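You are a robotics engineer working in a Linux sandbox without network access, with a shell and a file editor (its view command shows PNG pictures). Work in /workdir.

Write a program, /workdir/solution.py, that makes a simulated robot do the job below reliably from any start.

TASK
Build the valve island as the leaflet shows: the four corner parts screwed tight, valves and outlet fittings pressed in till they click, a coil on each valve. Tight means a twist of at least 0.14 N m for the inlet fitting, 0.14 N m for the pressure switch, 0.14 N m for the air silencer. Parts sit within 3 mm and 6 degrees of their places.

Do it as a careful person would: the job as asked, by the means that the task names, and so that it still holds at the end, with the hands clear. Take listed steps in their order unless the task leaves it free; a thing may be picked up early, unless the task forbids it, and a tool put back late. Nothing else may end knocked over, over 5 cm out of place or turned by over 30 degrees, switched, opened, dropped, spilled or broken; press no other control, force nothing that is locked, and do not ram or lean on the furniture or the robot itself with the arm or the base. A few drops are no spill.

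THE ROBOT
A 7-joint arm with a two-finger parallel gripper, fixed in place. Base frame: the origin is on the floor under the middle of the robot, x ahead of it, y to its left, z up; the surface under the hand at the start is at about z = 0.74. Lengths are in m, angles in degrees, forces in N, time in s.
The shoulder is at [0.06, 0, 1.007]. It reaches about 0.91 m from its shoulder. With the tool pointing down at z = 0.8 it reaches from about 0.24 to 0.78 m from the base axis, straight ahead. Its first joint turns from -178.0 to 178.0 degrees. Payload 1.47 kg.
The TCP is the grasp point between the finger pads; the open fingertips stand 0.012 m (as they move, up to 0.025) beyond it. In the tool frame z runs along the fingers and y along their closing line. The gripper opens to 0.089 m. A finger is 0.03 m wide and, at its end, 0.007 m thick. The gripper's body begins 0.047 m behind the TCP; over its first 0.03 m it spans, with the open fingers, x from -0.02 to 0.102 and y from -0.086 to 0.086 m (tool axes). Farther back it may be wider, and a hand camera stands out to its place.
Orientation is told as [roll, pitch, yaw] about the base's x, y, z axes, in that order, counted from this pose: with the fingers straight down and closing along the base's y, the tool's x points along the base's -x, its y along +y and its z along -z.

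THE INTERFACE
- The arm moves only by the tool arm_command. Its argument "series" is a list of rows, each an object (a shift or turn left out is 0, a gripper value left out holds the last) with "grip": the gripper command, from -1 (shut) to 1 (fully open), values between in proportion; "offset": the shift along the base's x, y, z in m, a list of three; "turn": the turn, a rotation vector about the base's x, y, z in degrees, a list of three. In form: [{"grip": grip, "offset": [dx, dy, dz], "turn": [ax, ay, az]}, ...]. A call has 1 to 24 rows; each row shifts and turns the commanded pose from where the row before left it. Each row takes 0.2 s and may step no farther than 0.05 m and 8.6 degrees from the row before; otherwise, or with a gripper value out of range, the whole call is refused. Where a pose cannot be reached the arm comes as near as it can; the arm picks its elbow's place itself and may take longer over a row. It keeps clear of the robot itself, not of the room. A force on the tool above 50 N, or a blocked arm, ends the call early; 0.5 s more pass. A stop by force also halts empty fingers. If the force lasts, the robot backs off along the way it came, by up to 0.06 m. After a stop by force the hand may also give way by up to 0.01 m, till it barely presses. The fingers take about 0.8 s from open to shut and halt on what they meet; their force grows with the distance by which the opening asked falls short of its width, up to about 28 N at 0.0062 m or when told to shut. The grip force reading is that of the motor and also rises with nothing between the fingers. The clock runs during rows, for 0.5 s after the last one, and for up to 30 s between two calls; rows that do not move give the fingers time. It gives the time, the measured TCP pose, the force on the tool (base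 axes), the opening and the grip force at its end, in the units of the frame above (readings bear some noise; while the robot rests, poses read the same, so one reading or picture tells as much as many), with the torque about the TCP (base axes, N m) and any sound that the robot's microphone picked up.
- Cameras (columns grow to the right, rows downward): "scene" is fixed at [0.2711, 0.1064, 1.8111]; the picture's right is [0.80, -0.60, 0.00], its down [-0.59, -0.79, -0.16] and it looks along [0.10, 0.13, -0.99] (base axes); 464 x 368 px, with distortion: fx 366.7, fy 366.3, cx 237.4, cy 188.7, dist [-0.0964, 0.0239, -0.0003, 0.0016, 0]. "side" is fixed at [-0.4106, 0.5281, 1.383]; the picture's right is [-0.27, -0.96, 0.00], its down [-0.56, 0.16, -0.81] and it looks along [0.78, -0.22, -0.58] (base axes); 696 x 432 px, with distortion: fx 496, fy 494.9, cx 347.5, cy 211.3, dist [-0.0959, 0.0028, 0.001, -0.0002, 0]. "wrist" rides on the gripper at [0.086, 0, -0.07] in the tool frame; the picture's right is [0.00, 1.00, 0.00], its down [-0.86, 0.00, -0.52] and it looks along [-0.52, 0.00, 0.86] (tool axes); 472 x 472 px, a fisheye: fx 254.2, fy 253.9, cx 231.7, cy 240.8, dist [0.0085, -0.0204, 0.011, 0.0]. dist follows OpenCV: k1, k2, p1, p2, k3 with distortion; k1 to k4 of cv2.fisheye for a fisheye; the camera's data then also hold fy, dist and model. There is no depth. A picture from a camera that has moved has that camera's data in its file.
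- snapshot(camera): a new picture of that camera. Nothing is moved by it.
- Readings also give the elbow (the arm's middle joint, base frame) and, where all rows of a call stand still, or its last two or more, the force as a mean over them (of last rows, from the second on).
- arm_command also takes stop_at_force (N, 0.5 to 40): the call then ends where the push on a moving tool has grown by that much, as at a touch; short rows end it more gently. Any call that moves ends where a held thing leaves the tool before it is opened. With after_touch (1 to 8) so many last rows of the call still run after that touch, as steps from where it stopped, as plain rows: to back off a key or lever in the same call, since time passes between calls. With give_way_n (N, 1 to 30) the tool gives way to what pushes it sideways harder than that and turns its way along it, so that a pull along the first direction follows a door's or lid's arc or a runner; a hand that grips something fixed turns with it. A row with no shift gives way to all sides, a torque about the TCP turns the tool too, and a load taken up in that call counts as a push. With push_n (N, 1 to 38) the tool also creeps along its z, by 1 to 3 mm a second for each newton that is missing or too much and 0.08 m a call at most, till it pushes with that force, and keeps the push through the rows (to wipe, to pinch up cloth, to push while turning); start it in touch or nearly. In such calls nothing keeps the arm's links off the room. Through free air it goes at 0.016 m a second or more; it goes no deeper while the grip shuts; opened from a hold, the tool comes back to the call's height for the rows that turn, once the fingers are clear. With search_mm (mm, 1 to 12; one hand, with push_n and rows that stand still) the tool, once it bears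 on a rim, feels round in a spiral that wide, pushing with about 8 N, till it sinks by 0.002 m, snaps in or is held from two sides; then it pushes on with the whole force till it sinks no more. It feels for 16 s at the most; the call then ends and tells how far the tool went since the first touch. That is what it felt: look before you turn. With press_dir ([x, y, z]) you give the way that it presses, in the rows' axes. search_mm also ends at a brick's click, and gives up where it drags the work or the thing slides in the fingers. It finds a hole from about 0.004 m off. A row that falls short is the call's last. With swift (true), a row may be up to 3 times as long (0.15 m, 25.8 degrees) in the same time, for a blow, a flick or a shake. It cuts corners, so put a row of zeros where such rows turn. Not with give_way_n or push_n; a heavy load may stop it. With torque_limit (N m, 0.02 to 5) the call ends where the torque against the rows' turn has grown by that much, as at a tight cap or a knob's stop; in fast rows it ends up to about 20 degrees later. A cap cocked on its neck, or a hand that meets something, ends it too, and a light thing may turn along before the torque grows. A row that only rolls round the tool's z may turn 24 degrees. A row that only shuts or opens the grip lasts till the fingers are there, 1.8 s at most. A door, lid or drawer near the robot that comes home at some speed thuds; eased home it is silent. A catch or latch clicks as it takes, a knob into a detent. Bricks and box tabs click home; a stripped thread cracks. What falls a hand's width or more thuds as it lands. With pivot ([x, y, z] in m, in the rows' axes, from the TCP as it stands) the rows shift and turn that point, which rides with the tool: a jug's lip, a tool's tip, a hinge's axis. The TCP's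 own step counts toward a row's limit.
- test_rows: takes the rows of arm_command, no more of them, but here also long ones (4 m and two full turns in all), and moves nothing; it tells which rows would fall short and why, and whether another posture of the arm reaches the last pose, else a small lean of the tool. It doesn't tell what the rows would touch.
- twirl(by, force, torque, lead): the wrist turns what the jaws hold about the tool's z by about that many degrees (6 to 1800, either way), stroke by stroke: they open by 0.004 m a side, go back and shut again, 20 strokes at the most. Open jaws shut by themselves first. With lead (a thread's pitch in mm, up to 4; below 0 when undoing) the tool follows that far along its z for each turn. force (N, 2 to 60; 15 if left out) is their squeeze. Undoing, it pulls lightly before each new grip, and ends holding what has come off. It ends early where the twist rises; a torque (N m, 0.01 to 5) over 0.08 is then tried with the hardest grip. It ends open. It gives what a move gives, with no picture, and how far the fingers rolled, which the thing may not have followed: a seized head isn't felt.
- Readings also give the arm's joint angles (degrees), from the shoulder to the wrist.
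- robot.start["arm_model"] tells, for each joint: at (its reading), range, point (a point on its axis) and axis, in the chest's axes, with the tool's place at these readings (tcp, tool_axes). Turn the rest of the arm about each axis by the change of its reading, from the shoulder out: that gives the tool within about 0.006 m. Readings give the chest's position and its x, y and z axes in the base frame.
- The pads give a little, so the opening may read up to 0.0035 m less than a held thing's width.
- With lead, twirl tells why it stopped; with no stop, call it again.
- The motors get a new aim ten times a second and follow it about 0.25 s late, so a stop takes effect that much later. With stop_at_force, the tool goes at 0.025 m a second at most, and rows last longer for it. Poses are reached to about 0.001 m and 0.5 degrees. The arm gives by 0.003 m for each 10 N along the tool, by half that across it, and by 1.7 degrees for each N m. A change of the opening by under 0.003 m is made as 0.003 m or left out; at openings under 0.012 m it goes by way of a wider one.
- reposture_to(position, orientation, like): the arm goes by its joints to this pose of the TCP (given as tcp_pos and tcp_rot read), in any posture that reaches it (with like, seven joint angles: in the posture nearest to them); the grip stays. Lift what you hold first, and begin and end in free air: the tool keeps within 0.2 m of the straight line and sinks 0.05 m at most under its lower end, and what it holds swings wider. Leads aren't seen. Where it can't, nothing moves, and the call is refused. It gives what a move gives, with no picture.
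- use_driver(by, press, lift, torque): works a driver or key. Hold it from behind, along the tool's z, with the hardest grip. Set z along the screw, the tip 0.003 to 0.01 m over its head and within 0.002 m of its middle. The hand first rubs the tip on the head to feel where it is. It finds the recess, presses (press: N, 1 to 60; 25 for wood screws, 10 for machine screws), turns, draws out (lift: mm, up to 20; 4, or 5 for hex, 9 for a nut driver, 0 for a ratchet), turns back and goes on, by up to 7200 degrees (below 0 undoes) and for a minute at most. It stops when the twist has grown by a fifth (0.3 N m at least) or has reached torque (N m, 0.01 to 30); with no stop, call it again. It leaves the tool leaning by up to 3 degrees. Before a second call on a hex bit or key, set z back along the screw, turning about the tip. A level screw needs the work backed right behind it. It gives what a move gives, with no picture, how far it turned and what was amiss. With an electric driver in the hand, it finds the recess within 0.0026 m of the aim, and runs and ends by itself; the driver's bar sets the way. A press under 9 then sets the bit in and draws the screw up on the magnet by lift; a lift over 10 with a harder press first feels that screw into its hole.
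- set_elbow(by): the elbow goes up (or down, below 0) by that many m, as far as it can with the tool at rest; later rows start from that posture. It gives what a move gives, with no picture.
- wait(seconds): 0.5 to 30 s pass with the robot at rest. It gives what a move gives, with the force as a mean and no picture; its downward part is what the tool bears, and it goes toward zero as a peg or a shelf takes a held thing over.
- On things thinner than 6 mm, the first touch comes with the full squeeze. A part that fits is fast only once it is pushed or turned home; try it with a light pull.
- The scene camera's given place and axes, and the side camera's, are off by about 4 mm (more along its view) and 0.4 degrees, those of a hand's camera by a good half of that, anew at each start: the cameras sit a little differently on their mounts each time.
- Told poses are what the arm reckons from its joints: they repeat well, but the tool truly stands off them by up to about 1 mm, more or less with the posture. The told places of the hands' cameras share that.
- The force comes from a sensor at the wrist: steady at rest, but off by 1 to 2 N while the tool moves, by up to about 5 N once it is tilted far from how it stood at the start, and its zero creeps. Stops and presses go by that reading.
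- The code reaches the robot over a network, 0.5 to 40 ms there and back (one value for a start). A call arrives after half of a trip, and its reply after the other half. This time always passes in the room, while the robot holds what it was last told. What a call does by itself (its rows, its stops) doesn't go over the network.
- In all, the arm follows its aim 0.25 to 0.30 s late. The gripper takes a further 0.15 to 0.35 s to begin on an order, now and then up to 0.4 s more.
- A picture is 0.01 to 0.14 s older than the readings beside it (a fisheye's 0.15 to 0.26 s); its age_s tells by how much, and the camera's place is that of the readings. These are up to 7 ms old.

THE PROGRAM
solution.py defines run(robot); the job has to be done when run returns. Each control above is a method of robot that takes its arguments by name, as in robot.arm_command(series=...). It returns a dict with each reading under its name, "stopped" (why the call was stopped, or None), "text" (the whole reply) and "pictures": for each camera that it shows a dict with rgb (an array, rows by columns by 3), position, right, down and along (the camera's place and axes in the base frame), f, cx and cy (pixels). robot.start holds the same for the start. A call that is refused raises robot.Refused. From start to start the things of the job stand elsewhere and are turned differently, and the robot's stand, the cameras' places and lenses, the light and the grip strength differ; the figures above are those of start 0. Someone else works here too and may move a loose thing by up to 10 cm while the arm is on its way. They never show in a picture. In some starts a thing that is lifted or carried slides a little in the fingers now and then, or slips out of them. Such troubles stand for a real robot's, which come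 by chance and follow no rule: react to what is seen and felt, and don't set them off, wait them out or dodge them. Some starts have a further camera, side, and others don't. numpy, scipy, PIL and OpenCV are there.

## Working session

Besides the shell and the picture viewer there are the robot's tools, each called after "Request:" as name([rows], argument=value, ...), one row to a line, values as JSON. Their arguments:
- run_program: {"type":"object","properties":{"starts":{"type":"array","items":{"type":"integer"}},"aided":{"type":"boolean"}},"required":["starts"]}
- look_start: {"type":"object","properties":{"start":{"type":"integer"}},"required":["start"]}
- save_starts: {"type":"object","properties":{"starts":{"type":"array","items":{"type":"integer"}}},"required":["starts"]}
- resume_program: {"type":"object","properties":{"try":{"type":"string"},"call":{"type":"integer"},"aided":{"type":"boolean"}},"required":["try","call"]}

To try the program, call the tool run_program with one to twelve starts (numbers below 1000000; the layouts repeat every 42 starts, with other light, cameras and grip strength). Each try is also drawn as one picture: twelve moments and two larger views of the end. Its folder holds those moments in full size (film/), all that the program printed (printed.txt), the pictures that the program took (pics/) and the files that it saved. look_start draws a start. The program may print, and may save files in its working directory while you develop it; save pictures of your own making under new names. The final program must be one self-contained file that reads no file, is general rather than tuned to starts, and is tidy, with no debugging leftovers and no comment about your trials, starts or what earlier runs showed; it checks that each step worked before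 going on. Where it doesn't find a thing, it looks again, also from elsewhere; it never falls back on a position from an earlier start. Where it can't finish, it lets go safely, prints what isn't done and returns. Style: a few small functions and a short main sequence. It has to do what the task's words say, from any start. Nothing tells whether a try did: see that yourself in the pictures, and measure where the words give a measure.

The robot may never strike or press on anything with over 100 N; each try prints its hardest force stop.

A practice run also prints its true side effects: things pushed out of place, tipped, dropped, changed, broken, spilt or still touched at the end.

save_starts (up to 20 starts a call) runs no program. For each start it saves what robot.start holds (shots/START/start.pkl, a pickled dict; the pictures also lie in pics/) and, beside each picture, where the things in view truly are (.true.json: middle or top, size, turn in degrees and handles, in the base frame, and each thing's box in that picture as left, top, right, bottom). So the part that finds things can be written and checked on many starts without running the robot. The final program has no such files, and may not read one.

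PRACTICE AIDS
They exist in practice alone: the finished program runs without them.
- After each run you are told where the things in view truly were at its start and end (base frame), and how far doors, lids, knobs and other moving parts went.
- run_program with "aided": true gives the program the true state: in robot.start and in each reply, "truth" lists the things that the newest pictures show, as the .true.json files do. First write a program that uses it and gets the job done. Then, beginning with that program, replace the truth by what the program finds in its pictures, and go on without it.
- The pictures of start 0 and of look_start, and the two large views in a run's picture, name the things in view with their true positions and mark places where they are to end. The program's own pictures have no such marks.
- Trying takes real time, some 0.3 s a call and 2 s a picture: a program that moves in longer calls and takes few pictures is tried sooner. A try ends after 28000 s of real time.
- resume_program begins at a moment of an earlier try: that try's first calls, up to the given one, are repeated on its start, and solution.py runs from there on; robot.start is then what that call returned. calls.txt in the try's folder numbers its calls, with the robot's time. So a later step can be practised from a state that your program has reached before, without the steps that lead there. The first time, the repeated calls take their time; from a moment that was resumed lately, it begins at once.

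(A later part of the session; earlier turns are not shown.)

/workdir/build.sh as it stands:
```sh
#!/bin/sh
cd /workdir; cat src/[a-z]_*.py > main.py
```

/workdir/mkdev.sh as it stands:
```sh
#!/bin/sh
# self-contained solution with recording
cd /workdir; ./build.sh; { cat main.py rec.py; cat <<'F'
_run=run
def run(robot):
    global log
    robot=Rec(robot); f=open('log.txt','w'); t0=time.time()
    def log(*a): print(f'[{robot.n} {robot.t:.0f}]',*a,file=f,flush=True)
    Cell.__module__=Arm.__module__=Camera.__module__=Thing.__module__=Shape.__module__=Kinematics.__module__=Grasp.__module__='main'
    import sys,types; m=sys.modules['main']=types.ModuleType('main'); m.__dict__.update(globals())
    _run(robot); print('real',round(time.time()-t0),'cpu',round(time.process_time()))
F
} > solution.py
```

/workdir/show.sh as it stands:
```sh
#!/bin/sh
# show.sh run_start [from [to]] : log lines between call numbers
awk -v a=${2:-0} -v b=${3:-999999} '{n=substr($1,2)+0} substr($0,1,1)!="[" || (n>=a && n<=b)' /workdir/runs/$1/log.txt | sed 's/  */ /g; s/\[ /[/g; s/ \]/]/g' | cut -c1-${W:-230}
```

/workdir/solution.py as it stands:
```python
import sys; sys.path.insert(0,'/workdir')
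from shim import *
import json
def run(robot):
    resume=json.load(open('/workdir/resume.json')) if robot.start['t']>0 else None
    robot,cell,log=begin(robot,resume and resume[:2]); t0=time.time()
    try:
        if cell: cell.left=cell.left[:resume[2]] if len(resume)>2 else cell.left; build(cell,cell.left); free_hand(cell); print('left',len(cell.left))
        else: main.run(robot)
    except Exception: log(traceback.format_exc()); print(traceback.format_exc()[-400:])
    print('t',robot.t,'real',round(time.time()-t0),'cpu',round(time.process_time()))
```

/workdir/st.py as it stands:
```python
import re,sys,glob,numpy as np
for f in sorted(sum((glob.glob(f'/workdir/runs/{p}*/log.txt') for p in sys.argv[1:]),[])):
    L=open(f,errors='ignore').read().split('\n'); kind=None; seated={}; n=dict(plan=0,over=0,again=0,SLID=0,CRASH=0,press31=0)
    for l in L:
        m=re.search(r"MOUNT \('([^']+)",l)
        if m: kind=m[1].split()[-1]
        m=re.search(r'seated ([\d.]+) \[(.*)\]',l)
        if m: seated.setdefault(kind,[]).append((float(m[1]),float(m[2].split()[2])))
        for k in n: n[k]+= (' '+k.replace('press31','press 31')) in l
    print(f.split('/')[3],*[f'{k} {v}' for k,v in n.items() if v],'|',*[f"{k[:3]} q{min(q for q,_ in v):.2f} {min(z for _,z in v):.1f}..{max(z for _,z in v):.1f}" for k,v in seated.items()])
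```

Request:
resume_program(try="026_start213", call=442)

```text
start 213: the program ran to its end; ended at 1248 s after 25 calls; force stops 0; side effects: none; picture: runs/027_start213/film.png
truly, at the start (base frame, m): valve manifold middle [0.43, 0.057, 0.753], turned -15.0 degrees; solenoid coil middle [0.278, 0.389, 0.751], turned 98.0 degrees; solenoid coil middle [0.362, 0.215, 0.751], turned -45.0 degrees; solenoid coil middle [0.429, 0.326, 0.767], turned -139.0 degrees; solenoid coil middle [0.369, 0.42, 0.767], turned -164.0 degrees; air valve middle [0.502, 0.46, 0.781], turned -90.0 degrees; outlet fitting middle [0.357, -0.14, 0.761], turned -90.0 degrees; outlet fitting middle [0.417, -0.14, 0.761], turned -90.0 degrees; air valve middle [0.502, 0.34, 0.781], turned -90.0 degrees; outlet fitting middle [0.357, -0.2, 0.761], turned -90.0 degrees; outlet fitting middle [0.293, -0.199, 0.747], turned -42.0 degrees; air valve middle [0.502, 0.4, 0.781], turned -90.0 degrees; outlet fitting middle [0.357, -0.26, 0.761], turned -90.0 degrees; outlet fitting middle [0.417, -0.26, 0.761], turned -90.0 degrees; air valve middle [0.485, 0.225, 0.774], turned 88.0 degrees; outlet fitting middle [0.357, -0.32, 0.761], turned -90.0 degrees
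truly, at the end (base frame, m): valve manifold middle [0.43, 0.057, 0.753], turned -14.0 degrees; solenoid coil middle [0.278, 0.389, 0.751], turned 98.0 degrees; solenoid coil middle [0.362, 0.215, 0.751], turned -45.0 degrees; solenoid coil middle [0.429, 0.326, 0.767], turned -139.0 degrees; solenoid coil middle [0.369, 0.42, 0.767], turned -164.0 degrees; air valve middle [0.451, 0.052, 0.793], turned -14.0 degrees; outlet fitting middle [0.357, -0.14, 0.761], turned -90.0 degrees; outlet fitting middle [0.464, 0.102, 0.773], turned -56.0 degrees; air valve middle [0.41, 0.062, 0.793], turned -14.0 degrees; outlet fitting middle [0.357, -0.2, 0.761], turned -90.0 degrees; outlet fitting middle [0.504, 0.091, 0.773], turned -97.0 degrees; air valve middle [0.369, 0.073, 0.793], turned -14.0 degrees; outlet fitting middle [0.357, -0.26, 0.761], turned -90.0 degrees; outlet fitting middle [0.382, 0.123, 0.773], turned 11.0 degrees; air valve middle [0.485, 0.225, 0.774], turned 88.0 degrees; outlet fitting middle [0.357, -0.32, 0.761], turned -90.0 degrees
left 0
t 1247.5 real 49 cpu 13
```

```bash
cd /workdir && W=150 ./show.sh 027_start213; echo '["runs/026_start218", 586, 1]' > resume.json
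```

```text
[442 0] MOUNT ('green valve', 21, 0, -9)
[442 0] plan green valve [502. 460. 773.] up 1.0 cost 0.0 True 34 [46. 638. 798. 134. -0. 0.] -> []
[446 1207] merits [1.38 1.37] [np.float64(0.73), np.float64(0.73)]
[446 1207] seen green valve [502.3 459.8 746.9] up 1.0 moved 0.7
[450 1216] grip 22.0 for 22.0 short 0 F [-0.52 0.4 0.67]
[450 1216] held off [0.56 -0.16 -0.77]
[454 1223] manifold 0.96 [-0.04 -0.05 -0.46] yaw -0.08
[457 1226] manifold 0.92 [-0.1 -0.24 0.1] yaw -0.02
[457 1226] in hand 0.48 slid [-0. -0.1 23.5]
[457 1226] SLID
[458 1229] over (0, 0) h 10.71 off [-0.95 -0.68] F [-0.2 -0.8 0.6] 
[459 1233] pushed h 5.11 off [3.24 -0.14] F [0.2 -1.4 -10.3] 
[460 1235] press 24 h -1.26 off [6.99 -0.16] F [0.5 -2.7 -19.5] 
[461 1238] press 31 h -4.95 off [3.68 -0.3] F [-2.2 -1.4 -28.3] : snap
[466 1246] manifold 0.86 [-0.02 0.3 0.53] yaw 0.13
[466 1246] seated 0.6 [0.29 -0.19 0.33]
```

Request:
resume_program(try="026_start218", call=586)

```text
start 218: the program ran to its end; ended at 1556 s after 24 calls; force stops 0; side effects: none; picture: runs/028_start218/film.png
truly, at the start (base frame, m): valve manifold middle [0.415, 0.266, 0.753], turned 29.0 degrees; solenoid coil middle [-0.008, 0.461, 0.751], turned 157.0 degrees; solenoid coil middle [0.275, 0.382, 0.751], turned 28.0 degrees; solenoid coil middle [0.216, 0.324, 0.751], turned 33.0 degrees; solenoid coil middle [0.117, 0.446, 0.767], turned 50.0 degrees; air valve middle [0.171, 0.609, 0.781], turned -45.0 degrees; outlet fitting middle [0.493, 0.083, 0.761], turned -45.0 degrees; outlet fitting middle [0.535, 0.125, 0.761], turned -45.0 degrees; air valve middle [0.256, 0.525, 0.781], turned -45.0 degrees; outlet fitting middle [0.535, 0.04, 0.761], turned -45.0 degrees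; outlet fitting middle [0.482, 0.012, 0.747], turned 50.0 degrees; air valve middle [0.214, 0.567, 0.781], turned -45.0 degrees; outlet fitting middle [0.578, -0.002, 0.761], turned -45.0 degrees; outlet fitting middle [0.62, 0.04, 0.761], turned -45.0 degrees; air valve middle [0.362, 0.463, 0.774], turned 136.0 degrees; outlet fitting middle [0.539, -0.059, 0.747], turned -142.0 degrees
truly, at the end (base frame, m): valve manifold middle [0.415, 0.266, 0.753], turned 29.0 degrees; solenoid coil middle [-0.008, 0.461, 0.751], turned 157.0 degrees; solenoid coil middle [0.275, 0.382, 0.751], turned 28.0 degrees; solenoid coil middle [0.216, 0.324, 0.751], turned 33.0 degrees; solenoid coil middle [0.117, 0.446, 0.767], turned 50.0 degrees; air valve middle [0.433, 0.276, 0.793], turned 29.0 degrees; outlet fitting middle [0.493, 0.083, 0.761], turned -45.0 degrees; outlet fitting middle [0.335, 0.28, 0.773], turned -158.0 degrees; air valve middle [0.397, 0.256, 0.793], turned 29.0 degrees; outlet fitting middle [0.535, 0.04, 0.761], turned -45.0 degrees; outlet fitting middle [0.445, 0.342, 0.773], turned 150.0 degrees; air valve middle [0.36, 0.235, 0.793], turned 29.0 degrees; outlet fitting middle [0.578, -0.002, 0.761], turned -45.0 degrees; outlet fitting middle [0.371, 0.301, 0.773], turned 146.0 degrees; air valve middle [0.47, 0.297, 0.793], turned 29.0 degrees; outlet fitting middle [0.539, -0.059, 0.747], turned -142.0 degrees
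left 0
t 1555.7 real 54 cpu 18
```

```bash
cd /workdir && W=150 ./show.sh 028_start218 | tail -9; ./mkdev.sh
```

```text
[598 1530] manifold 0.93 [0.24 0.12 -0.07] yaw -0.0
[601 1535] manifold 0.89 [-0.26 -0.06 0.25] yaw -0.0
[601 1535] in hand 0.46 slid [-0.1 -0. 13.8]
[601 1535] SLID
[602 1539] over (0, 0) h 10.54 off [-0.12 1.1] F [-0. 0. 0.8] 
[603 1542] pushed h 4.94 off [0.08 -0.15] F [-0.5 0.4 -10.1] 
[604 1545] press 24 h -0.16 off [0.04 -0.33] F [-0.1 1.6 -20.] : snap
[609 1552] manifold 0.89 [0.19 -0.25 -0.21] yaw -0.04
[609 1552] seated 0.61 [-0.14 0.25 0.04]
```

Request:
run_program(starts=[270,272,273,275,276,277,278,280,282,284,285,286])

```text
start 270: the program ran to its end; ended at 1712 s after 700 calls; force stops 0; side effects: none; picture: runs/029_start270/film.png
truly, at the start (base frame, m): valve manifold middle [0.408, -0.054, 0.753], turned 173.0 degrees; solenoid coil middle [0.302, 0.087, 0.751], turned -7.0 degrees; solenoid coil middle [0.444, 0.27, 0.767], turned 153.0 degrees; solenoid coil middle [0.329, 0.256, 0.767], turned -165.0 degrees; solenoid coil middle [0.415, 0.221, 0.767], turned 153.0 degrees; air valve middle [0.508, 0.307, 0.781], turned -94.0 degrees; outlet fitting middle [0.357, -0.307, 0.761], turned -90.0 degrees; outlet fitting middle [0.417, -0.307, 0.761], turned -90.0 degrees; air valve middle [0.45, 0.051, 0.751], turned -117.0 degrees; outlet fitting middle [0.357, -0.367, 0.761], turned -90.0 degrees; outlet fitting middle [0.417, -0.367, 0.761], turned -90.0 degrees; air valve middle [0.504, 0.247, 0.781], turned -94.0 degrees; outlet fitting middle [0.357, -0.427, 0.761], turned -90.0 degrees; outlet fitting middle [0.297, -0.469, 0.747], turned 95.0 degrees; air valve middle [0.496,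 0.127, 0.781], turned -94.0 degrees; outlet fitting middle [0.298, -0.389, 0.747], turned 83.0 degrees
truly, at the end (base frame, m): valve manifold middle [0.408, -0.054, 0.753], turned 173.0 degrees; solenoid coil middle [0.344, -0.057, 0.812], turned -173.0 degrees; solenoid coil middle [0.428, -0.068, 0.812], turned -144.0 degrees; solenoid coil middle [0.385, -0.063, 0.812], turned 155.0 degrees; solenoid coil middle [0.469, -0.074, 0.812], turned -139.0 degrees; air valve middle [0.471, -0.062, 0.793], turned 173.0 degrees; outlet fitting middle [0.394, 0.0, 0.773], turned -124.0 degrees; outlet fitting middle [0.422, -0.108, 0.773], turned 36.0 degrees; air valve middle [0.429, -0.056, 0.793], turned 173.0 degrees; outlet fitting middle [0.477, -0.01, 0.773], turned -168.0 degrees; outlet fitting middle [0.381, -0.103, 0.773], turned 7.0 degrees; air valve middle [0.387, -0.051, 0.793], turned 173.0 degrees; outlet fitting middle [0.435, -0.005, 0.773], turned -161.0 degrees; outlet fitting middle [0.339, -0.097, 0.773], turned -63.0 degrees; air valve middle [0.346, -0.046, 0.793], turned 173.0 degrees; outlet fitting middle [0.352, 0.006, 0.773], turned -13.0 degrees
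The valve island is built.
real 2602 cpu 419

start 272: the program ran to its end; ended at 1820 s after 769 calls; force stops 0; side effects: none; picture: runs/029_start272/film.png
truly, at the start (base frame, m): valve manifold middle [0.586, 0.082, 0.753], turned 4.0 degrees; solenoid coil middle [0.501, 0.4, 0.767], turned -172.0 degrees; solenoid coil middle [0.553, 0.52, 0.767], turned -102.0 degrees; solenoid coil middle [0.596, 0.392, 0.767], turned 118.0 degrees; solenoid coil middle [0.463, 0.506, 0.767], turned -30.0 degrees; air valve middle [0.648, 0.517, 0.781], turned -87.0 degrees; outlet fitting middle [0.442, -0.149, 0.747], turned 103.0 degrees; outlet fitting middle [0.62, -0.04, 0.747], turned -167.0 degrees; air valve middle [0.681, 0.233, 0.751], turned -78.0 degrees; outlet fitting middle [0.441, -0.107, 0.747], turned 47.0 degrees; outlet fitting middle [0.441, -0.258, 0.747], turned 8.0 degrees; air valve middle [0.651, 0.457, 0.781], turned -87.0 degrees; outlet fitting middle [0.507, -0.21, 0.761], turned -90.0 degrees; outlet fitting middle [0.567, -0.21, 0.761], turned -90.0 degrees; air valve middle [0.441, 0.23, 0.751], turned -95.0 degrees; outlet fitting middle [0.507, -0.27, 0.761], turned -90.0 degrees
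truly, at the end (base frame, m): valve manifold middle [0.585, 0.082, 0.753], turned 4.0 degrees; solenoid coil middle [0.522, 0.089, 0.812], turned -123.0 degrees; solenoid coil middle [0.606, 0.096, 0.812], turned 118.0 degrees; solenoid coil middle [0.563, 0.093, 0.812], turned -5.0 degrees; solenoid coil middle [0.647, 0.099, 0.812], turned 152.0 degrees; air valve middle [0.523, 0.078, 0.793], turned 4.0 degrees; outlet fitting middle [0.652, 0.035, 0.773], turned -69.0 degrees; outlet fitting middle [0.645, 0.138, 0.773], turned 26.0 degrees; air valve middle [0.564, 0.081, 0.793], turned 4.0 degrees; outlet fitting middle [0.61, 0.031, 0.773], turned -101.0 degrees; outlet fitting middle [0.603, 0.135, 0.773], turned -131.0 degrees; air valve middle [0.606, 0.084, 0.793], turned 4.0 degrees; outlet fitting middle [0.526, 0.025, 0.773], turned -121.0 degrees; outlet fitting middle [0.561, 0.132, 0.773], turned 114.0 degrees; air valve middle [0.648, 0.086, 0.793], turned 4.0 degrees; outlet fitting middle [0.568, 0.028, 0.773], turned -93.0 degrees
The valve island is built.
real 2555 cpu 403

start 273: the program ran to its end; ended at 1671 s after 679 calls; force stops 0; side effects: none; picture: runs/029_start273/film.png
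truly, at the start (base frame, m): valve manifold middle [0.405, 0.416, 0.753], turned 36.0 degrees; solenoid coil middle [0.225, 0.577, 0.767], turned 122.0 degrees; solenoid coil middle [0.314, 0.509, 0.751], turned -132.0 degrees; solenoid coil middle [0.18, 0.663, 0.767], turned 133.0 degrees; solenoid coil middle [0.079, 0.58, 0.767], turned -45.0 degrees; air valve middle [0.171, 0.751, 0.781], turned -45.0 degrees; outlet fitting middle [0.493, 0.224, 0.761], turned -45.0 degrees; outlet fitting middle [0.535, 0.266, 0.761], turned -45.0 degrees; air valve middle [0.256, 0.666, 0.781], turned -45.0 degrees; outlet fitting middle [0.495, 0.13, 0.747], turned -14.0 degrees; outlet fitting middle [0.578, 0.224, 0.761], turned -45.0 degrees; air valve middle [0.214, 0.708, 0.781], turned -45.0 degrees; outlet fitting middle [0.554, 0.069, 0.747], turned 96.0 degrees; outlet fitting middle [0.62, 0.182, 0.761], turned -45.0 degrees; air valve middle [0.299, 0.624, 0.781], turned -45.0 degrees; outlet fitting middle [0.62, 0.097, 0.761], turned -45.0 degrees
truly, at the end (base frame, m): valve manifold middle [0.405, 0.415, 0.753], turned 36.0 degrees; solenoid coil middle [0.381, 0.413, 0.812], turned 176.0 degrees; solenoid coil middle [0.449, 0.462, 0.812], turned 79.0 degrees; solenoid coil middle [0.346, 0.388, 0.812], turned 50.0 degrees; solenoid coil middle [0.415, 0.438, 0.812], turned 38.0 degrees; air valve middle [0.354, 0.378, 0.793], turned 36.0 degrees; outlet fitting middle [0.384, 0.336, 0.773], turned 147.0 degrees; outlet fitting middle [0.425, 0.494, 0.773], turned -27.0 degrees; air valve middle [0.388, 0.403, 0.792], turned 36.0 degrees; outlet fitting middle [0.486, 0.41, 0.773], turned 4.0 degrees; outlet fitting middle [0.357, 0.445, 0.773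], turned 13.0 degrees; air valve middle [0.422, 0.428, 0.793], turned 36.0 degrees; outlet fitting middle [0.452, 0.385, 0.773], turned 140.0 degrees; outlet fitting middle [0.391, 0.469, 0.773], turned 179.0 degrees; air valve middle [0.456, 0.452, 0.793], turned 36.0 degrees; outlet fitting middle [0.418, 0.361, 0.773], turned 165.0 degrees
The valve island is built.
real 2387 cpu 335

start 275: the program ran to its end; ended at 1678 s after 705 calls; force stops 0; side effects: none; picture: runs/029_start275/film.png
truly, at the start (base frame, m): valve manifold middle [0.443, 0.163, 0.753], turned 6.0 degrees; solenoid coil middle [0.428, 0.401, 0.767], turned -12.0 degrees; solenoid coil middle [0.377, 0.508, 0.767], turned 23.0 degrees; solenoid coil middle [0.33, 0.381, 0.767], turned 79.0 degrees; solenoid coil middle [0.364, 0.303, 0.767], turned -125.0 degrees; air valve middle [0.498, 0.515, 0.781], turned -89.0 degrees; outlet fitting middle [0.479, -0.036, 0.747], turned 33.0 degrees; outlet fitting middle [0.417, -0.09, 0.761], turned -90.0 degrees; air valve middle [0.5, 0.395, 0.781], turned -89.0 degrees; outlet fitting middle [0.289, -0.12, 0.747], turned 17.0 degrees; outlet fitting middle [0.29, -0.217, 0.747], turned -49.0 degrees; air valve middle [0.499, 0.455, 0.781], turned -89.0 degrees; outlet fitting middle [0.293, -0.276, 0.747], turned 42.0 degrees; outlet fitting middle [0.293, -0.166, 0.747], turned 69.0 degrees; air valve middle [0.501, 0.335, 0.781], turned -89.0 degrees; outlet fitting middle [0.357, -0.27, 0.761], turned -90.0 degrees
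truly, at the end (base frame, m): valve manifold middle [0.442, 0.163, 0.753], turned 6.0 degrees; solenoid coil middle [0.379, 0.169, 0.812], turned -90.0 degrees; solenoid coil middle [0.462, 0.178, 0.812], turned -136.0 degrees; solenoid coil middle [0.504, 0.181, 0.812], turned 148.0 degrees; solenoid coil middle [0.42, 0.173, 0.812], turned 147.0 degrees; air valve middle [0.38, 0.157, 0.793], turned 6.0 degrees; outlet fitting middle [0.468, 0.113, 0.773], turned 38.0 degrees; outlet fitting middle [0.416, 0.213, 0.773], turned -162.0 degrees; air valve middle [0.421, 0.161, 0.793], turned 6.0 degrees; outlet fitting middle [0.51, 0.117, 0.773], turned -138.0 degrees; outlet fitting middle [0.5, 0.221, 0.773], turned 124.0 degrees; air valve middle [0.463, 0.165, 0.793], turned 6.0 degrees; outlet fitting middle [0.427, 0.109, 0.773], turned -53.0 degrees; outlet fitting middle [0.458, 0.217, 0.773], turned -26.0 degrees; air valve middle [0.505, 0.17, 0.793], turned 6.0 degrees; outlet fitting middle [0.385, 0.105, 0.773], turned -9.0 degrees
The valve island is built.
real 2373 cpu 342

start 276: the program ran to its end; ended at 1523 s after 620 calls; force stops 0; side effects: none; picture: runs/029_start276/film.png
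truly, at the start (base frame, m): valve manifold middle [0.483, 0.084, 0.753], turned 22.0 degrees; solenoid coil middle [0.384, 0.26, 0.767], turned -94.0 degrees; solenoid coil middle [0.473, 0.436, 0.767], turned -53.0 degrees; solenoid coil middle [0.371, 0.361, 0.767], turned 121.0 degrees; solenoid coil middle [0.367, 0.454, 0.767], turned 7.0 degrees; air valve middle [0.552, 0.46, 0.781], turned -90.0 degrees; outlet fitting middle [0.342, -0.243, 0.747], turned 55.0 degrees; outlet fitting middle [0.467, -0.14, 0.761], turned -90.0 degrees; air valve middle [0.552, 0.34, 0.781], turned -90.0 degrees; outlet fitting middle [0.407, -0.2, 0.761], turned -90.0 degrees; outlet fitting middle [0.467, -0.2, 0.761], turned -90.0 degrees; air valve middle [0.552, 0.4, 0.781], turned -90.0 degrees; outlet fitting middle [0.407, -0.26, 0.761], turned -90.0 degrees; outlet fitting middle [0.467, -0.26, 0.761], turned -90.0 degrees; air valve middle [0.552, 0.28, 0.781], turned -90.0 degrees; outlet fitting middle [0.343, -0.179, 0.747], turned -60.0 degrees
truly, at the end (base frame, m): valve manifold middle [0.483, 0.084, 0.753], turned 22.0 degrees; solenoid coil middle [0.419, 0.071, 0.812], turned -5.0 degrees; solenoid coil middle [0.458, 0.086, 0.812], turned -147.0 degrees; solenoid coil middle [0.497, 0.103, 0.812], turned -156.0 degrees; solenoid coil middle [0.537, 0.119, 0.812], turned 78.0 degrees; air valve middle [0.502, 0.091, 0.792], turned 22.0 degrees; outlet fitting middle [0.522, 0.043, 0.773], turned 158.0 degrees; outlet fitting middle [0.521, 0.155, 0.773], turned -61.0 degrees; air valve middle [0.463, 0.075, 0.793], turned 22.0 degrees; outlet fitting middle [0.483, 0.027, 0.773], turned 158.0 degrees; outlet fitting middle [0.444, 0.124, 0.773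], turned 136.0 degrees; air valve middle [0.424, 0.06, 0.792], turned 22.0 degrees; outlet fitting middle [0.444, 0.012, 0.773], turned 154.0 degrees; outlet fitting middle [0.483, 0.14, 0.773], turned 106.0 degrees; air valve middle [0.541, 0.107, 0.793], turned 22.0 degrees; outlet fitting middle [0.561, 0.059, 0.773], turned 131.0 degrees
The valve island is built.
real 2203 cpu 304

start 277: the program ran to its end; ended at 1737 s after 699 calls; force stops 0; side effects: none; picture: runs/029_start277/film.png
truly, at the start (base frame, m): valve manifold middle [0.341, 0.401, 0.753], turned 59.0 degrees; solenoid coil middle [0.122, 0.493, 0.767], turned -153.0 degrees; solenoid coil middle [0.15, 0.45, 0.751], turned -150.0 degrees; solenoid coil middle [0.159, 0.609, 0.767], turned 93.0 degrees; solenoid coil middle [0.041, 0.56, 0.767], turned -165.0 degrees; air valve middle [0.101, 0.751, 0.781], turned -45.0 degrees; outlet fitting middle [0.422, 0.209, 0.761], turned -45.0 degrees; outlet fitting middle [0.464, 0.251, 0.761], turned -45.0 degrees; air valve middle [0.185, 0.666, 0.781], turned -45.0 degrees; outlet fitting middle [0.464, 0.166, 0.761], turned -45.0 degrees; outlet fitting middle [0.506, 0.209, 0.761], turned -45.0 degrees; air valve middle [0.143, 0.708, 0.781], turned -45.0 degrees; outlet fitting middle [0.506, 0.124, 0.761], turned -45.0 degrees; outlet fitting middle [0.463, 0.078, 0.747], turned 112.0 degrees; air valve middle [0.228, 0.624, 0.781], turned -45.0 degrees; outlet fitting middle [0.436, 0.104, 0.747], turned -4.0 degrees
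truly, at the end (base frame, m): valve manifold middle [0.341, 0.401, 0.753], turned 59.0 degrees; solenoid coil middle [0.319, 0.389, 0.812], turned 145.0 degrees; solenoid coil middle [0.363, 0.462, 0.812], turned 21.0 degrees; solenoid coil middle [0.298, 0.353, 0.812], turned 169.0 degrees; solenoid coil middle [0.341, 0.425, 0.812], turned 29.0 degrees; air valve middle [0.352, 0.419, 0.793], turned 59.0 degrees; outlet fitting middle [0.375, 0.356, 0.773], turned 45.0 degrees; outlet fitting middle [0.307, 0.446, 0.773], turned -151.0 degrees; air valve middle [0.33, 0.383, 0.792], turned 59.0 degrees; outlet fitting middle [0.396, 0.392, 0.773], turned 88.0 degrees; outlet fitting middle [0.286, 0.41, 0.773], turned -93.0 degrees; air valve middle [0.308, 0.347, 0.792], turned 59.0 degrees; outlet fitting middle [0.353, 0.32, 0.773], turned 68.0 degrees; outlet fitting middle [0.329, 0.482, 0.773], turned 85.0 degrees; air valve middle [0.374, 0.455, 0.793], turned 59.0 degrees; outlet fitting middle [0.418, 0.428, 0.773], turned 71.0 degrees
The valve island is built.
real 2579 cpu 413

start 278: the program ran to its end; ended at 1805 s after 737 calls; force stops 0; side effects: none; picture: runs/029_start278/film.png
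truly, at the start (base frame, m): valve manifold middle [0.379, 0.334, 0.753], turned 47.0 degrees; solenoid coil middle [0.206, 0.475, 0.767], turned 71.0 degrees; solenoid coil middle [0.317, 0.479, 0.751], turned 58.0 degrees; solenoid coil middle [0.266, 0.421, 0.751], turned 49.0 degrees; solenoid coil middle [0.102, 0.448, 0.767], turned 137.0 degrees; air valve middle [0.136, 0.645, 0.781], turned -45.0 degrees; outlet fitting middle [0.457, 0.118, 0.761], turned -45.0 degrees; outlet fitting middle [0.5, 0.161, 0.761], turned -45.0 degrees; air valve middle [0.221, 0.56, 0.781], turned -45.0 degrees; outlet fitting middle [0.5, 0.076, 0.761], turned -45.0 degrees; outlet fitting middle [0.542, 0.118, 0.761], turned -45.0 degrees; air valve middle [0.228, 0.349, 0.751], turned 158.0 degrees; outlet fitting middle [0.585, -0.009, 0.761], turned -42.0 degrees; outlet fitting middle [0.585, 0.076, 0.761], turned -45.0 degrees; air valve middle [0.263, 0.518, 0.781], turned -45.0 degrees; outlet fitting middle [0.485, -0.001, 0.747], turned -23.0 degrees
truly, at the end (base frame, m): valve manifold middle [0.379, 0.334, 0.753], turned 47.0 degrees; solenoid coil middle [0.327, 0.296, 0.812], turned 49.0 degrees; solenoid coil middle [0.414, 0.388, 0.812], turned -118.0 degrees; solenoid coil middle [0.385, 0.357, 0.812], turned 17.0 degrees; solenoid coil middle [0.355, 0.326, 0.812], turned 100.0 degrees; air valve middle [0.336, 0.288, 0.793], turned 47.0 degrees; outlet fitting middle [0.374, 0.252, 0.773], turned 65.0 degrees; outlet fitting middle [0.356, 0.385, 0.773], turned -105.0 degrees; air valve middle [0.365, 0.318, 0.793], turned 47.0 degrees; outlet fitting middle [0.403, 0.283, 0.773], turned 78.0 degrees; outlet fitting middle [0.298, 0.324, 0.773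], turned -31.0 degrees; air valve middle [0.394, 0.349, 0.793], turned 47.0 degrees; outlet fitting middle [0.431, 0.313, 0.773], turned 133.0 degrees; outlet fitting middle [0.327, 0.354, 0.773], turned -59.0 degrees; air valve middle [0.422, 0.379, 0.793], turned 47.0 degrees; outlet fitting middle [0.46, 0.344, 0.773], turned -56.0 degrees
The valve island is built.
real 2561 cpu 415

start 280: the program ran to its end; ended at 1678 s after 695 calls; force stops 0; side effects: none; picture: runs/029_start280/film.png
truly, at the start (base frame, m): valve manifold middle [0.459, -0.087, 0.753], turned 114.0 degrees; solenoid coil middle [0.318, 0.192, 0.767], turned 54.0 degrees; solenoid coil middle [0.364, 0.309, 0.767], turned -72.0 degrees; solenoid coil middle [0.328, 0.15, 0.767], turned 154.0 degrees; solenoid coil middle [0.444, 0.272, 0.767], turned -103.0 degrees; air valve middle [0.505, 0.307, 0.781], turned -93.0 degrees; outlet fitting middle [0.357, -0.29, 0.761], turned -90.0 degrees; outlet fitting middle [0.297, -0.39, 0.747], turned 162.0 degrees; air valve middle [0.5, 0.187, 0.781], turned -93.0 degrees; outlet fitting middle [0.357, -0.35, 0.761], turned -90.0 degrees; outlet fitting middle [0.417, -0.35, 0.761], turned -90.0 degrees; air valve middle [0.503, 0.247, 0.781], turned -93.0 degrees; outlet fitting middle [0.295, -0.437, 0.747], turned 79.0 degrees; outlet fitting middle [0.417, -0.41, 0.761], turned -90.0 degrees; air valve middle [0.497, 0.127, 0.781], turned -93.0 degrees; outlet fitting middle [0.357, -0.47, 0.761], turned -90.0 degrees
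truly, at the end (base frame, m): valve manifold middle [0.459, -0.087, 0.753], turned 113.0 degrees; solenoid coil middle [0.439, -0.072, 0.812], turned 96.0 degrees; solenoid coil middle [0.423, -0.033, 0.812], turned -51.0 degrees; solenoid coil middle [0.473, -0.15, 0.812], turned -24.0 degrees; solenoid coil middle [0.457, -0.111, 0.812], turned 60.0 degrees; air valve middle [0.451, -0.068, 0.793], turned 113.0 degrees; outlet fitting middle [0.515, -0.086, 0.773], turned -71.0 degrees; outlet fitting middle [0.386, -0.05, 0.773], turned -162.0 degrees; air valve middle [0.467, -0.106, 0.792], turned 113.0 degrees; outlet fitting middle [0.531, -0.124, 0.773], turned -58.0 degrees; outlet fitting middle [0.419, -0.127, 0.773], turned 104.0 degrees; air valve middle [0.484, -0.145, 0.793], turned 113.0 degrees; outlet fitting middle [0.481, -0.009, 0.773], turned 50.0 degrees; outlet fitting middle [0.403, -0.088, 0.773], turned 87.0 degrees; air valve middle [0.434, -0.029, 0.793], turned 113.0 degrees; outlet fitting middle [0.498, -0.047, 0.773], turned -48.0 degrees
Looking round again: the part slipped out of the jaws.
The valve island is built.
real 2479 cpu 375

start 282: the program ran to its end; ended at 1697 s after 716 calls; force stops 0; side effects: none; picture: runs/029_start282/film.png
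truly, at the start (base frame, m): valve manifold middle [0.359, 0.298, 0.753], turned 143.0 degrees; solenoid coil middle [0.114, 0.562, 0.767], turned -71.0 degrees; solenoid coil middle [0.215, 0.49, 0.767], turned -27.0 degrees; solenoid coil middle [0.277, 0.44, 0.751], turned 54.0 degrees; solenoid coil middle [0.102, 0.456, 0.767], turned -32.0 degrees; air valve middle [0.124, 0.647, 0.781], turned -42.0 degrees; outlet fitting middle [0.501, -0.016, 0.747], turned -99.0 degrees; outlet fitting middle [0.5, 0.16, 0.761], turned -45.0 degrees; air valve middle [0.213, 0.567, 0.781], turned -42.0 degrees; outlet fitting middle [0.5, 0.076, 0.761], turned -45.0 degrees; outlet fitting middle [0.542, 0.118, 0.761], turned -45.0 degrees; air valve middle [0.168, 0.607, 0.781], turned -42.0 degrees; outlet fitting middle [0.438, 0.047, 0.747], turned -179.0 degrees; outlet fitting middle [0.585, 0.076, 0.761], turned -45.0 degrees; air valve middle [0.367, 0.514, 0.751], turned 51.0 degrees; outlet fitting middle [0.541, -0.05, 0.747], turned -50.0 degrees
truly, at the end (base frame, m): valve manifold middle [0.359, 0.298, 0.753], turned 143.0 degrees; solenoid coil middle [0.369, 0.276, 0.812], turned -161.0 degrees; solenoid coil middle [0.335, 0.302, 0.812], turned 137.0 degrees; solenoid coil middle [0.301, 0.327, 0.812], turned 23.0 degrees; solenoid coil middle [0.403, 0.251, 0.812], turned -101.0 degrees; air valve middle [0.41, 0.261, 0.792], turned 143.0 degrees; outlet fitting middle [0.373, 0.352, 0.773], turned 1.0 degrees; outlet fitting middle [0.379, 0.219, 0.773], turned -85.0 degrees; air valve middle [0.376, 0.286, 0.792], turned 143.0 degrees; outlet fitting middle [0.441, 0.302, 0.773], turned -87.0 degrees; outlet fitting middle [0.345, 0.244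, 0.773], turned -113.0 degrees; air valve middle [0.342, 0.311, 0.792], turned 143.0 degrees; outlet fitting middle [0.407, 0.327, 0.773], turned 60.0 degrees; outlet fitting middle [0.311, 0.269, 0.773], turned -128.0 degrees; air valve middle [0.308, 0.336, 0.793], turned 143.0 degrees; outlet fitting middle [0.339, 0.377, 0.773], turned 163.0 degrees
The valve island is built.
real 2484 cpu 359

start 284: the program ran to its end; ended at 1711 s after 728 calls; force stops 0; side effects: none; picture: runs/029_start284/film.png
truly, at the start (base frame, m): valve manifold middle [0.467, 0.368, 0.753], turned 22.0 degrees; solenoid coil middle [0.16, 0.543, 0.767], turned 149.0 degrees; solenoid coil middle [0.122, 0.629, 0.767], turned 100.0 degrees; solenoid coil middle [0.255, 0.548, 0.767], turned 148.0 degrees; solenoid coil middle [0.081, 0.592, 0.767], turned -97.0 degrees; air valve middle [0.207, 0.716, 0.781], turned -45.0 degrees; outlet fitting middle [0.529, 0.17, 0.761], turned -46.0 degrees; outlet fitting middle [0.492, 0.112, 0.747], turned -126.0 degrees; air valve middle [0.291, 0.631, 0.781], turned -45.0 degrees; outlet fitting middle [0.571, 0.127, 0.761], turned -46.0 degrees; outlet fitting middle [0.614, 0.168, 0.761], turned -46.0 degrees; air valve middle [0.249, 0.673, 0.781], turned -45.0 degrees; outlet fitting middle [0.612, 0.083, 0.761], turned -46.0 degrees; outlet fitting middle [0.656, 0.125, 0.761], turned -46.0 degrees; air valve middle [0.442, 0.585, 0.751], turned -138.0 degrees; outlet fitting middle [0.653, 0.04, 0.761], turned -46.0 degrees
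truly, at the end (base frame, m): valve manifold middle [0.467, 0.368, 0.753], turned 22.0 degrees; solenoid coil middle [0.442, 0.371, 0.812], turned -175.0 degrees; solenoid coil middle [0.482, 0.388, 0.812], turned 164.0 degrees; solenoid coil middle [0.404, 0.356, 0.812], turned 70.0 degrees; solenoid coil middle [0.52, 0.404, 0.812], turned -20.0 degrees; air valve middle [0.486, 0.377, 0.793], turned 22.0 degrees; outlet fitting middle [0.467, 0.312, 0.773], turned 130.0 degrees; outlet fitting middle [0.505, 0.44, 0.773], turned 7.0 degrees; air valve middle [0.447, 0.361, 0.793], turned 22.0 degrees; outlet fitting middle [0.506, 0.328, 0.773], turned 179.0 degrees; outlet fitting middle [0.428, 0.408, 0.773], turned -163.0 degrees; air valve middle [0.409, 0.344, 0.793], turned 22.0 degrees; outlet fitting middle [0.429, 0.296, 0.773], turned 157.0 degrees; outlet fitting middle [0.466, 0.424, 0.773], turned 129.0 degrees; air valve middle [0.525, 0.393, 0.793], turned 22.0 degrees; outlet fitting middle [0.545, 0.344, 0.773], turned 5.0 degrees
The valve island is built.
real 2538 cpu 381

start 285: the program ran to its end; ended at 2050 s after 862 calls; force stops 0; side effects: none; picture: runs/029_start285/film.png
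truly, at the start (base frame, m): valve manifold middle [0.376, 0.397, 0.753], turned -129.0 degrees; solenoid coil middle [0.101, 0.647, 0.767], turned 84.0 degrees; solenoid coil middle [0.185, 0.569, 0.767], turned 88.0 degrees; solenoid coil middle [0.196, 0.52, 0.767], turned -47.0 degrees; solenoid coil middle [0.119, 0.486, 0.767], turned -88.0 degrees; air valve middle [0.136, 0.716, 0.781], turned -45.0 degrees; outlet fitting middle [0.458, 0.189, 0.761], turned -45.0 degrees; outlet fitting middle [0.5, 0.231, 0.761], turned -45.0 degrees; air valve middle [0.221, 0.631, 0.781], turned -45.0 degrees; outlet fitting middle [0.5, 0.146, 0.761], turned -45.0 degrees; outlet fitting middle [0.542, 0.189, 0.761], turned -45.0 degrees; air valve middle [0.178, 0.673, 0.781], turned -45.0 degrees; outlet fitting middle [0.414, 0.142, 0.747], turned -23.0 degrees; outlet fitting middle [0.482, 0.071, 0.747], turned 46.0 degrees; air valve middle [0.371, 0.586, 0.751], turned 55.0 degrees; outlet fitting middle [0.585, 0.061, 0.761], turned -45.0 degrees
truly, at the end (base frame, m): valve manifold middle [0.375, 0.397, 0.753], turned -129.0 degrees; solenoid coil middle [0.344, 0.341, 0.812], turned -172.0 degrees; solenoid coil middle [0.371, 0.374, 0.812], turned 80.0 degrees; solenoid coil middle [0.424, 0.439, 0.812], turned 125.0 degrees; solenoid coil middle [0.398, 0.406, 0.812], turned 71.0 degrees; air valve middle [0.362, 0.381, 0.793], turned -129.0 degrees; outlet fitting middle [0.348, 0.446, 0.773], turned -59.0 degrees; outlet fitting middle [0.429, 0.381, 0.773], turned 169.0 degrees; air valve middle [0.388, 0.414, 0.792], turned -129.0 degrees; outlet fitting middle [0.374, 0.479, 0.773], turned -56.0 degrees; outlet fitting middle [0.455, 0.414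, 0.773], turned 171.0 degrees; air valve middle [0.415, 0.446, 0.792], turned -129.0 degrees; outlet fitting middle [0.295, 0.381, 0.773], turned 44.0 degrees; outlet fitting middle [0.402, 0.348, 0.773], turned -179.0 degrees; air valve middle [0.335, 0.348, 0.793], turned -129.0 degrees; outlet fitting middle [0.321, 0.414, 0.773], turned 4.0 degrees
Looking round again: the part slipped out of the jaws.
Looking round again: the part slipped out of the jaws.
Looking round again: the part slipped out of the jaws.
The valve island is built.
real 2928 cpu 532

start 286: the program ran to its end; ended at 1723 s after 696 calls; force stops 0; side effects: none; picture: runs/029_start286/film.png
truly, at the start (base frame, m): valve manifold middle [0.428, -0.056, 0.753], turned -164.0 degrees; solenoid coil middle [0.552, 0.112, 0.751], turned 146.0 degrees; solenoid coil middle [0.375, 0.221, 0.767], turned -161.0 degrees; solenoid coil middle [0.451, 0.298, 0.767], turned -176.0 degrees; solenoid coil middle [0.482, 0.351, 0.767], turned 152.0 degrees; air valve middle [0.486, 0.1, 0.751], turned 168.0 degrees; outlet fitting middle [0.292, -0.292, 0.747], turned 112.0 degrees; outlet fitting middle [0.465, -0.185, 0.747], turned -5.0 degrees; air valve middle [0.502, 0.24, 0.781], turned -90.0 degrees; outlet fitting middle [0.357, -0.3, 0.761], turned -90.0 degrees; outlet fitting middle [0.417, -0.3, 0.761], turned -90.0 degrees; air valve middle [0.502, 0.3, 0.781], turned -90.0 degrees; outlet fitting middle [0.417, -0.24, 0.761], turned -126.0 degrees; outlet fitting middle [0.417, -0.36, 0.761], turned -90.0 degrees; air valve middle [0.502, 0.18, 0.781], turned -90.0 degrees; outlet fitting middle [0.357, -0.42, 0.761], turned -90.0 degrees
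truly, at the end (base frame, m): valve manifold middle [0.427, -0.055, 0.753], turned -164.0 degrees; solenoid coil middle [0.451, -0.061, 0.812], turned -92.0 degrees; solenoid coil middle [0.491, -0.049, 0.812], turned -89.0 degrees; solenoid coil middle [0.37, -0.084, 0.812], turned 60.0 degrees; solenoid coil middle [0.41, -0.073, 0.812], turned 40.0 degrees; air valve middle [0.407, -0.061, 0.793], turned -164.0 degrees; outlet fitting middle [0.352, -0.022, 0.773], turned 165.0 degrees; outlet fitting middle [0.421, -0.111, 0.773], turned 75.0 degrees; air valve middle [0.447, -0.049, 0.793], turned -164.0 degrees; outlet fitting middle [0.433, 0.001, 0.773], turned 106.0 degrees; outlet fitting middle [0.502, -0.088, 0.773], turned -51.0 degrees; air valve middle [0.488, -0.038, 0.792], turned -164.0 degrees; outlet fitting middle [0.474, 0.012, 0.773], turned 52.0 degrees; outlet fitting middle [0.461, -0.099, 0.773], turned -50.0 degrees; air valve middle [0.367, -0.072, 0.793], turned -164.0 degrees; outlet fitting middle [0.393, -0.011, 0.773], turned 157.0 degrees
The valve island is built.
real 2476 cpu 365
```

```bash
cd /workdir; python3 st.py 029; grep -h "CRASH" runs/029_start*/log.txt | head; grep -h " coil h" runs/029_start*/log.txt | awk '{print $5}' | sort -n | sed -n '1p;$p'; grep -h "twirl" runs/029_start27[02]/log.txt | cut -c1-330; ls runs/029_start270 runs/029_start270/film | head -40
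```

```text
029_start270 plan 33 over 20 | sil q0.60 -1.1..-0.8 inl q0.83 -0.6..-0.6 swi q0.61 -0.4..-0.4 fit q0.62 -1.1..1.6 val q0.63 -0.6..-0.1 coi q0.59 -0.7..0.6
029_start272 plan 37 over 20 | sil q0.55 -1.2..-1.2 inl q0.79 -0.6..-0.6 swi q0.62 -1.7..-1.7 fit q0.63 -0.9..1.9 val q0.61 -0.8..-0.3 coi q0.57 -1.0..1.1
029_start273 plan 29 over 20 again 4 press31 2 | sil q0.56 -1.3..-0.8 inl q0.81 -0.8..-0.8 swi q0.68 -1.5..-1.5 fit q0.60 -0.9..2.0 val q0.52 -1.1..0.3 coi q0.51 -0.9..-0.1
029_start275 plan 32 over 20 | sil q0.49 -1.5..-0.9 inl q0.82 -1.1..-1.1 swi q0.77 -1.6..-1.6 fit q0.59 -0.9..1.9 val q0.64 -0.9..-0.7 coi q0.52 -1.1..0.5
029_start276 plan 27 over 20 | sil q0.56 -1.2..-0.7 inl q0.79 -1.0..-1.0 swi q0.66 -0.7..-0.7 fit q0.57 -1.0..1.9 val q0.54 -0.2..0.3 coi q0.60 -0.6..0.0
029_start277 plan 34 over 20 SLID 1 | sil q0.47 -1.2..-1.1 inl q0.81 -0.7..-0.7 swi q0.71 -1.1..-1.1 fit q0.67 -0.9..2.0 val q0.59 -0.9..-0.0 coi q0.56 -1.0..-0.1
029_start278 plan 33 over 20 | sil q0.50 -1.1..0.0 inl q0.85 -0.8..-0.8 swi q0.57 -2.1..-2.1 fit q0.53 -0.9..1.8 val q0.60 -0.9..-0.2 coi q0.60 -0.1..0.7
029_start280 plan 30 over 20 SLID 2 | sil q0.57 -1.2..-1.0 inl q0.78 -1.0..-1.0 swi q0.66 0.1..0.1 fit q0.56 -1.1..-0.6 val q0.57 -0.1..0.5 coi q0.57 -0.7..-0.1
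029_start282 plan 32 over 20 | sil q0.56 -1.1..-0.8 inl q0.76 -0.8..-0.8 swi q0.72 -1.8..-1.8 fit q0.55 -1.0..1.8 val q0.57 -1.3..-0.2 coi q0.51 -0.7..0.2
029_start284 plan 32 over 20 again 3 press31 4 | sil q0.55 -1.6..-0.6 inl q0.85 -0.8..-0.8 swi q0.69 -2.2..-2.2 fit q0.53 -0.9..2.0 val q0.58 -0.9..0.2 coi q0.52 -1.0..0.4
029_start285 plan 36 over 20 SLID 4 | sil q0.59 -1.9..-1.2 inl q0.74 -1.3..-1.3 swi q0.71 -0.3..-0.3 fit q0.49 -1.1..-0.8 val q0.52 -0.9..0.8 coi q0.47 -1.1..0.0
029_start286 plan 31 over 20 | sil q0.56 -1.4..-1.2 inl q0.81 -1.0..-1.0 swi q0.64 -1.6..-1.6 fit q0.45 -0.9..1.9 val q0.59 -0.9..-0.5 coi q0.56 -0.6..0.4
-0.09
2.03
[100 292]   twirl h 0.12 off [-0.46 -0.03] F [ 0.1  0.3 -0.3]  -16.4 ['fingers rolled: 1056.0', 'strokes: 8', 'stopped: the twist at the wrist rose to the torque asked for']
[142 445]   twirl h 0.06 off [-0.87 -0.44] F [ 0.1 -0.2  0.1]  84.4 ['fingers rolled: 1059.0', 'strokes: 8', 'stopped: the twist at the wrist rose to the torque asked for']
[164 539]   twirl h -0.12 off [ 0.64 -0.25] F [-0.4 -0.3  0.2]  157.3 ['fingers rolled: 940.0', 'strokes: 6']
[165 564]   twirl h -0.23 off [1.13 0.44] F [ 0.3 -0.4  0.3]  58.1 ['fingers rolled: 108.0', 'strokes: 3', 'stopped: the twist at the wrist rose to the torque asked for']
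[187 667]   twirl h 0.38 off [-1.41  0.39] F [-0.4 -0.3  0.2]  142.5 ['fingers rolled: 1030.0', 'strokes: 6']
[188 690]   twirl h 0.08 off [-0.16 -0.55] F [ 0.4 -0.2  0.1]  20.6 ['fingers rolled: 32.0', 'strokes: 3', 'stopped: the twist at the wrist rose to the torque asked for']
[54 171]   twirl h 1.24 off [-0.67  0.24] F [-0.   0.1  0.5]  154.0 ['fingers rolled: 1030.0', 'strokes: 7']
[55 192]   twirl h 1.14 off [ 0.92 -0.11] F [ 0.  -0.2  0.4]  -38.6 ['fingers rolled: 30.0', 'strokes: 2', 'stopped: the twist at the wrist rose to the torque asked for']
[80 292]   twirl h 2.32 off [-0.77 -0.08] F [0.1 0.  0.2]  164.3 ['fingers rolled: 950.0', 'strokes: 6']
[81 316]   twirl h 1.82 off [-0.38 -0.19] F [-0.2 -0.1  0.3]  59.7 ['fingers rolled: 110.0', 'strokes: 3', 'stopped: the twist at the wrist rose to the torque asked for']
[122 458]   twirl h 0.13 off [-0.13  0.79] F [0.1 0.1 0.4]  94.9 ['fingers rolled: 1020.0', 'strokes: 8', 'stopped: the twist at the wrist rose to the torque asked for']
[191 677]   twirl h 3.04 off [-0.05 -0.04] F [-0.2  0.2  0.4]  -2.8 ['fingers rolled: 1047.0', 'strokes: 8', 'stopped: the twist at the wrist rose to the torque asked for']
runs/029_start270:
calls.txt
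film
film.png
log.pkl
log.txt
pics
printed.txt
solution.py

runs/029_start270/film:
00_0s.png
01_36s.png
02_59s.png
03_137s.png
04_182s.png
05_328s.png
06_469s.png
07_747s.png
08_925s.png
09_1268s.png
10_1491s.png
11_1712s.png
```

```bash
cd /workdir && for s in 273 284; do grep -h "pushed\|again\|press \|MOUNT\| coil h" runs/029_start$s/log.txt | sed 's/  */ /g' | grep -A4 "valve'" | grep -v "^--" | cut -c1-110 | head -24; echo; done; grep -h "press " runs/02[569]_start*/log.txt | grep snap | awk '{print $4}' | sort | uniq -c; grep -h "twirl" runs/02[569]_start*/log.txt | python3 -c "
import sys,re,numpy as np
tot=0;R=[]
for l in sys.stdin:
    tot+=float(re.search(r'rolled: ([\d.]+)',l)[1])
    if 'torque' in l: R.append(tot); tot=0
print(len(R),np.percentile(R,[0,5,50,95,100]))"
```

```text
[297 893] MOUNT ('green valve', -63, 0, -9)
[356 1018] pushed h 6.47 off [-0.37 -0.11] F [ 0.3 -0.5 -10. ] 
[357 1021] again h 4.67 off [-0.08 -0.06] F [ -0. -0.1 -12.7] 
[358 1024] press 24 h -0.03 off [-0.38 -0.07] F [ 0.7 1.2 -20.7] : snap
[363 1031] MOUNT ('white valve', -21, 0, -9)
[380 1065] pushed h 5.85 off [ 0.06 -0.2 ] F [ -0.3 0.1 -10. ] 
[381 1067] press 24 h -0.86 off [ 0.24 -0.4 ] F [ -0.5 -1.5 -19.2] : snap
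[386 1074] MOUNT ('green valve', 21, 0, -9)
[403 1107] pushed h 5.89 off [-0.39 -0.55] F [ 0.9 -0.2 -10.2] 
[404 1109] press 24 h -0.52 off [-0.67 -0.2 ] F [ 1.1 1.4 -19.3] : snap
[409 1117] MOUNT ('red valve', 63, 0, -9)
[426 1151] pushed h 6.24 off [ 0.31 -0.27] F [-0.7 0.6 -9.8] 
[427 1154] press 24 h 0.04 off [ 0.48 -0.14] F [ -1.2 -1.3 -19.2] : snap
[432 1161] MOUNT ('coil', -63, 12, 33.5)
[449 1194] pushed h 13.71 off [ 0.13 -0.2 ] F [ 0.7 0.6 -1.1] 

[379 1043] MOUNT ('green valve', -63, 0, -9)
[418 1117] pushed h 5.81 off [ 0.07 -0.26] F [-0.5 -1.4 -9.8] 
[419 1120] press 24 h 0.01 off [ 0.58 -0.25] F [ -1.2 -2.3 -19.4] : snap
[424 1127] MOUNT ('white valve', -21, 0, -9)
[441 1160] pushed h 5.77 off [-0.2 -0.3] F [ -0.3 -1.1 -10.5] 
[442 1162] press 24 h -0.53 off [-0.1 -0.49] F [ -1.6 -2.5 -19.5] : snap
[447 1169] MOUNT ('green valve', 21, 0, -9)
[464 1200] pushed h 5.76 off [ 0.2 -0.58] F [ -1.8 -1.5 -10.7] 
[465 1203] press 24 h -0.64 off [ 0.47 -0.24] F [ -1.6 -1.9 -19.4] : snap
[470 1210] MOUNT ('red valve', 63, 0, -9)
[525 1323] pushed h 6.01 off [-0.63 -0.5 ] F [ 0.4 0.8 -10. ] 
[526 1326] press 24 h -0.30 off [-0.81 -0.68] F [ 1.3 2.7 -19.5] : snap
[531 1334] MOUNT ('coil', -63, 12, 33.5)
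[548 1367] pushed h 13.40 off [0.05 0.05] F [-0.3 0.7 -1.2] 

    425 24
      6 31
      1 38
144 [1018.   1038.15 1057.   1072.85 1125.  ]
```

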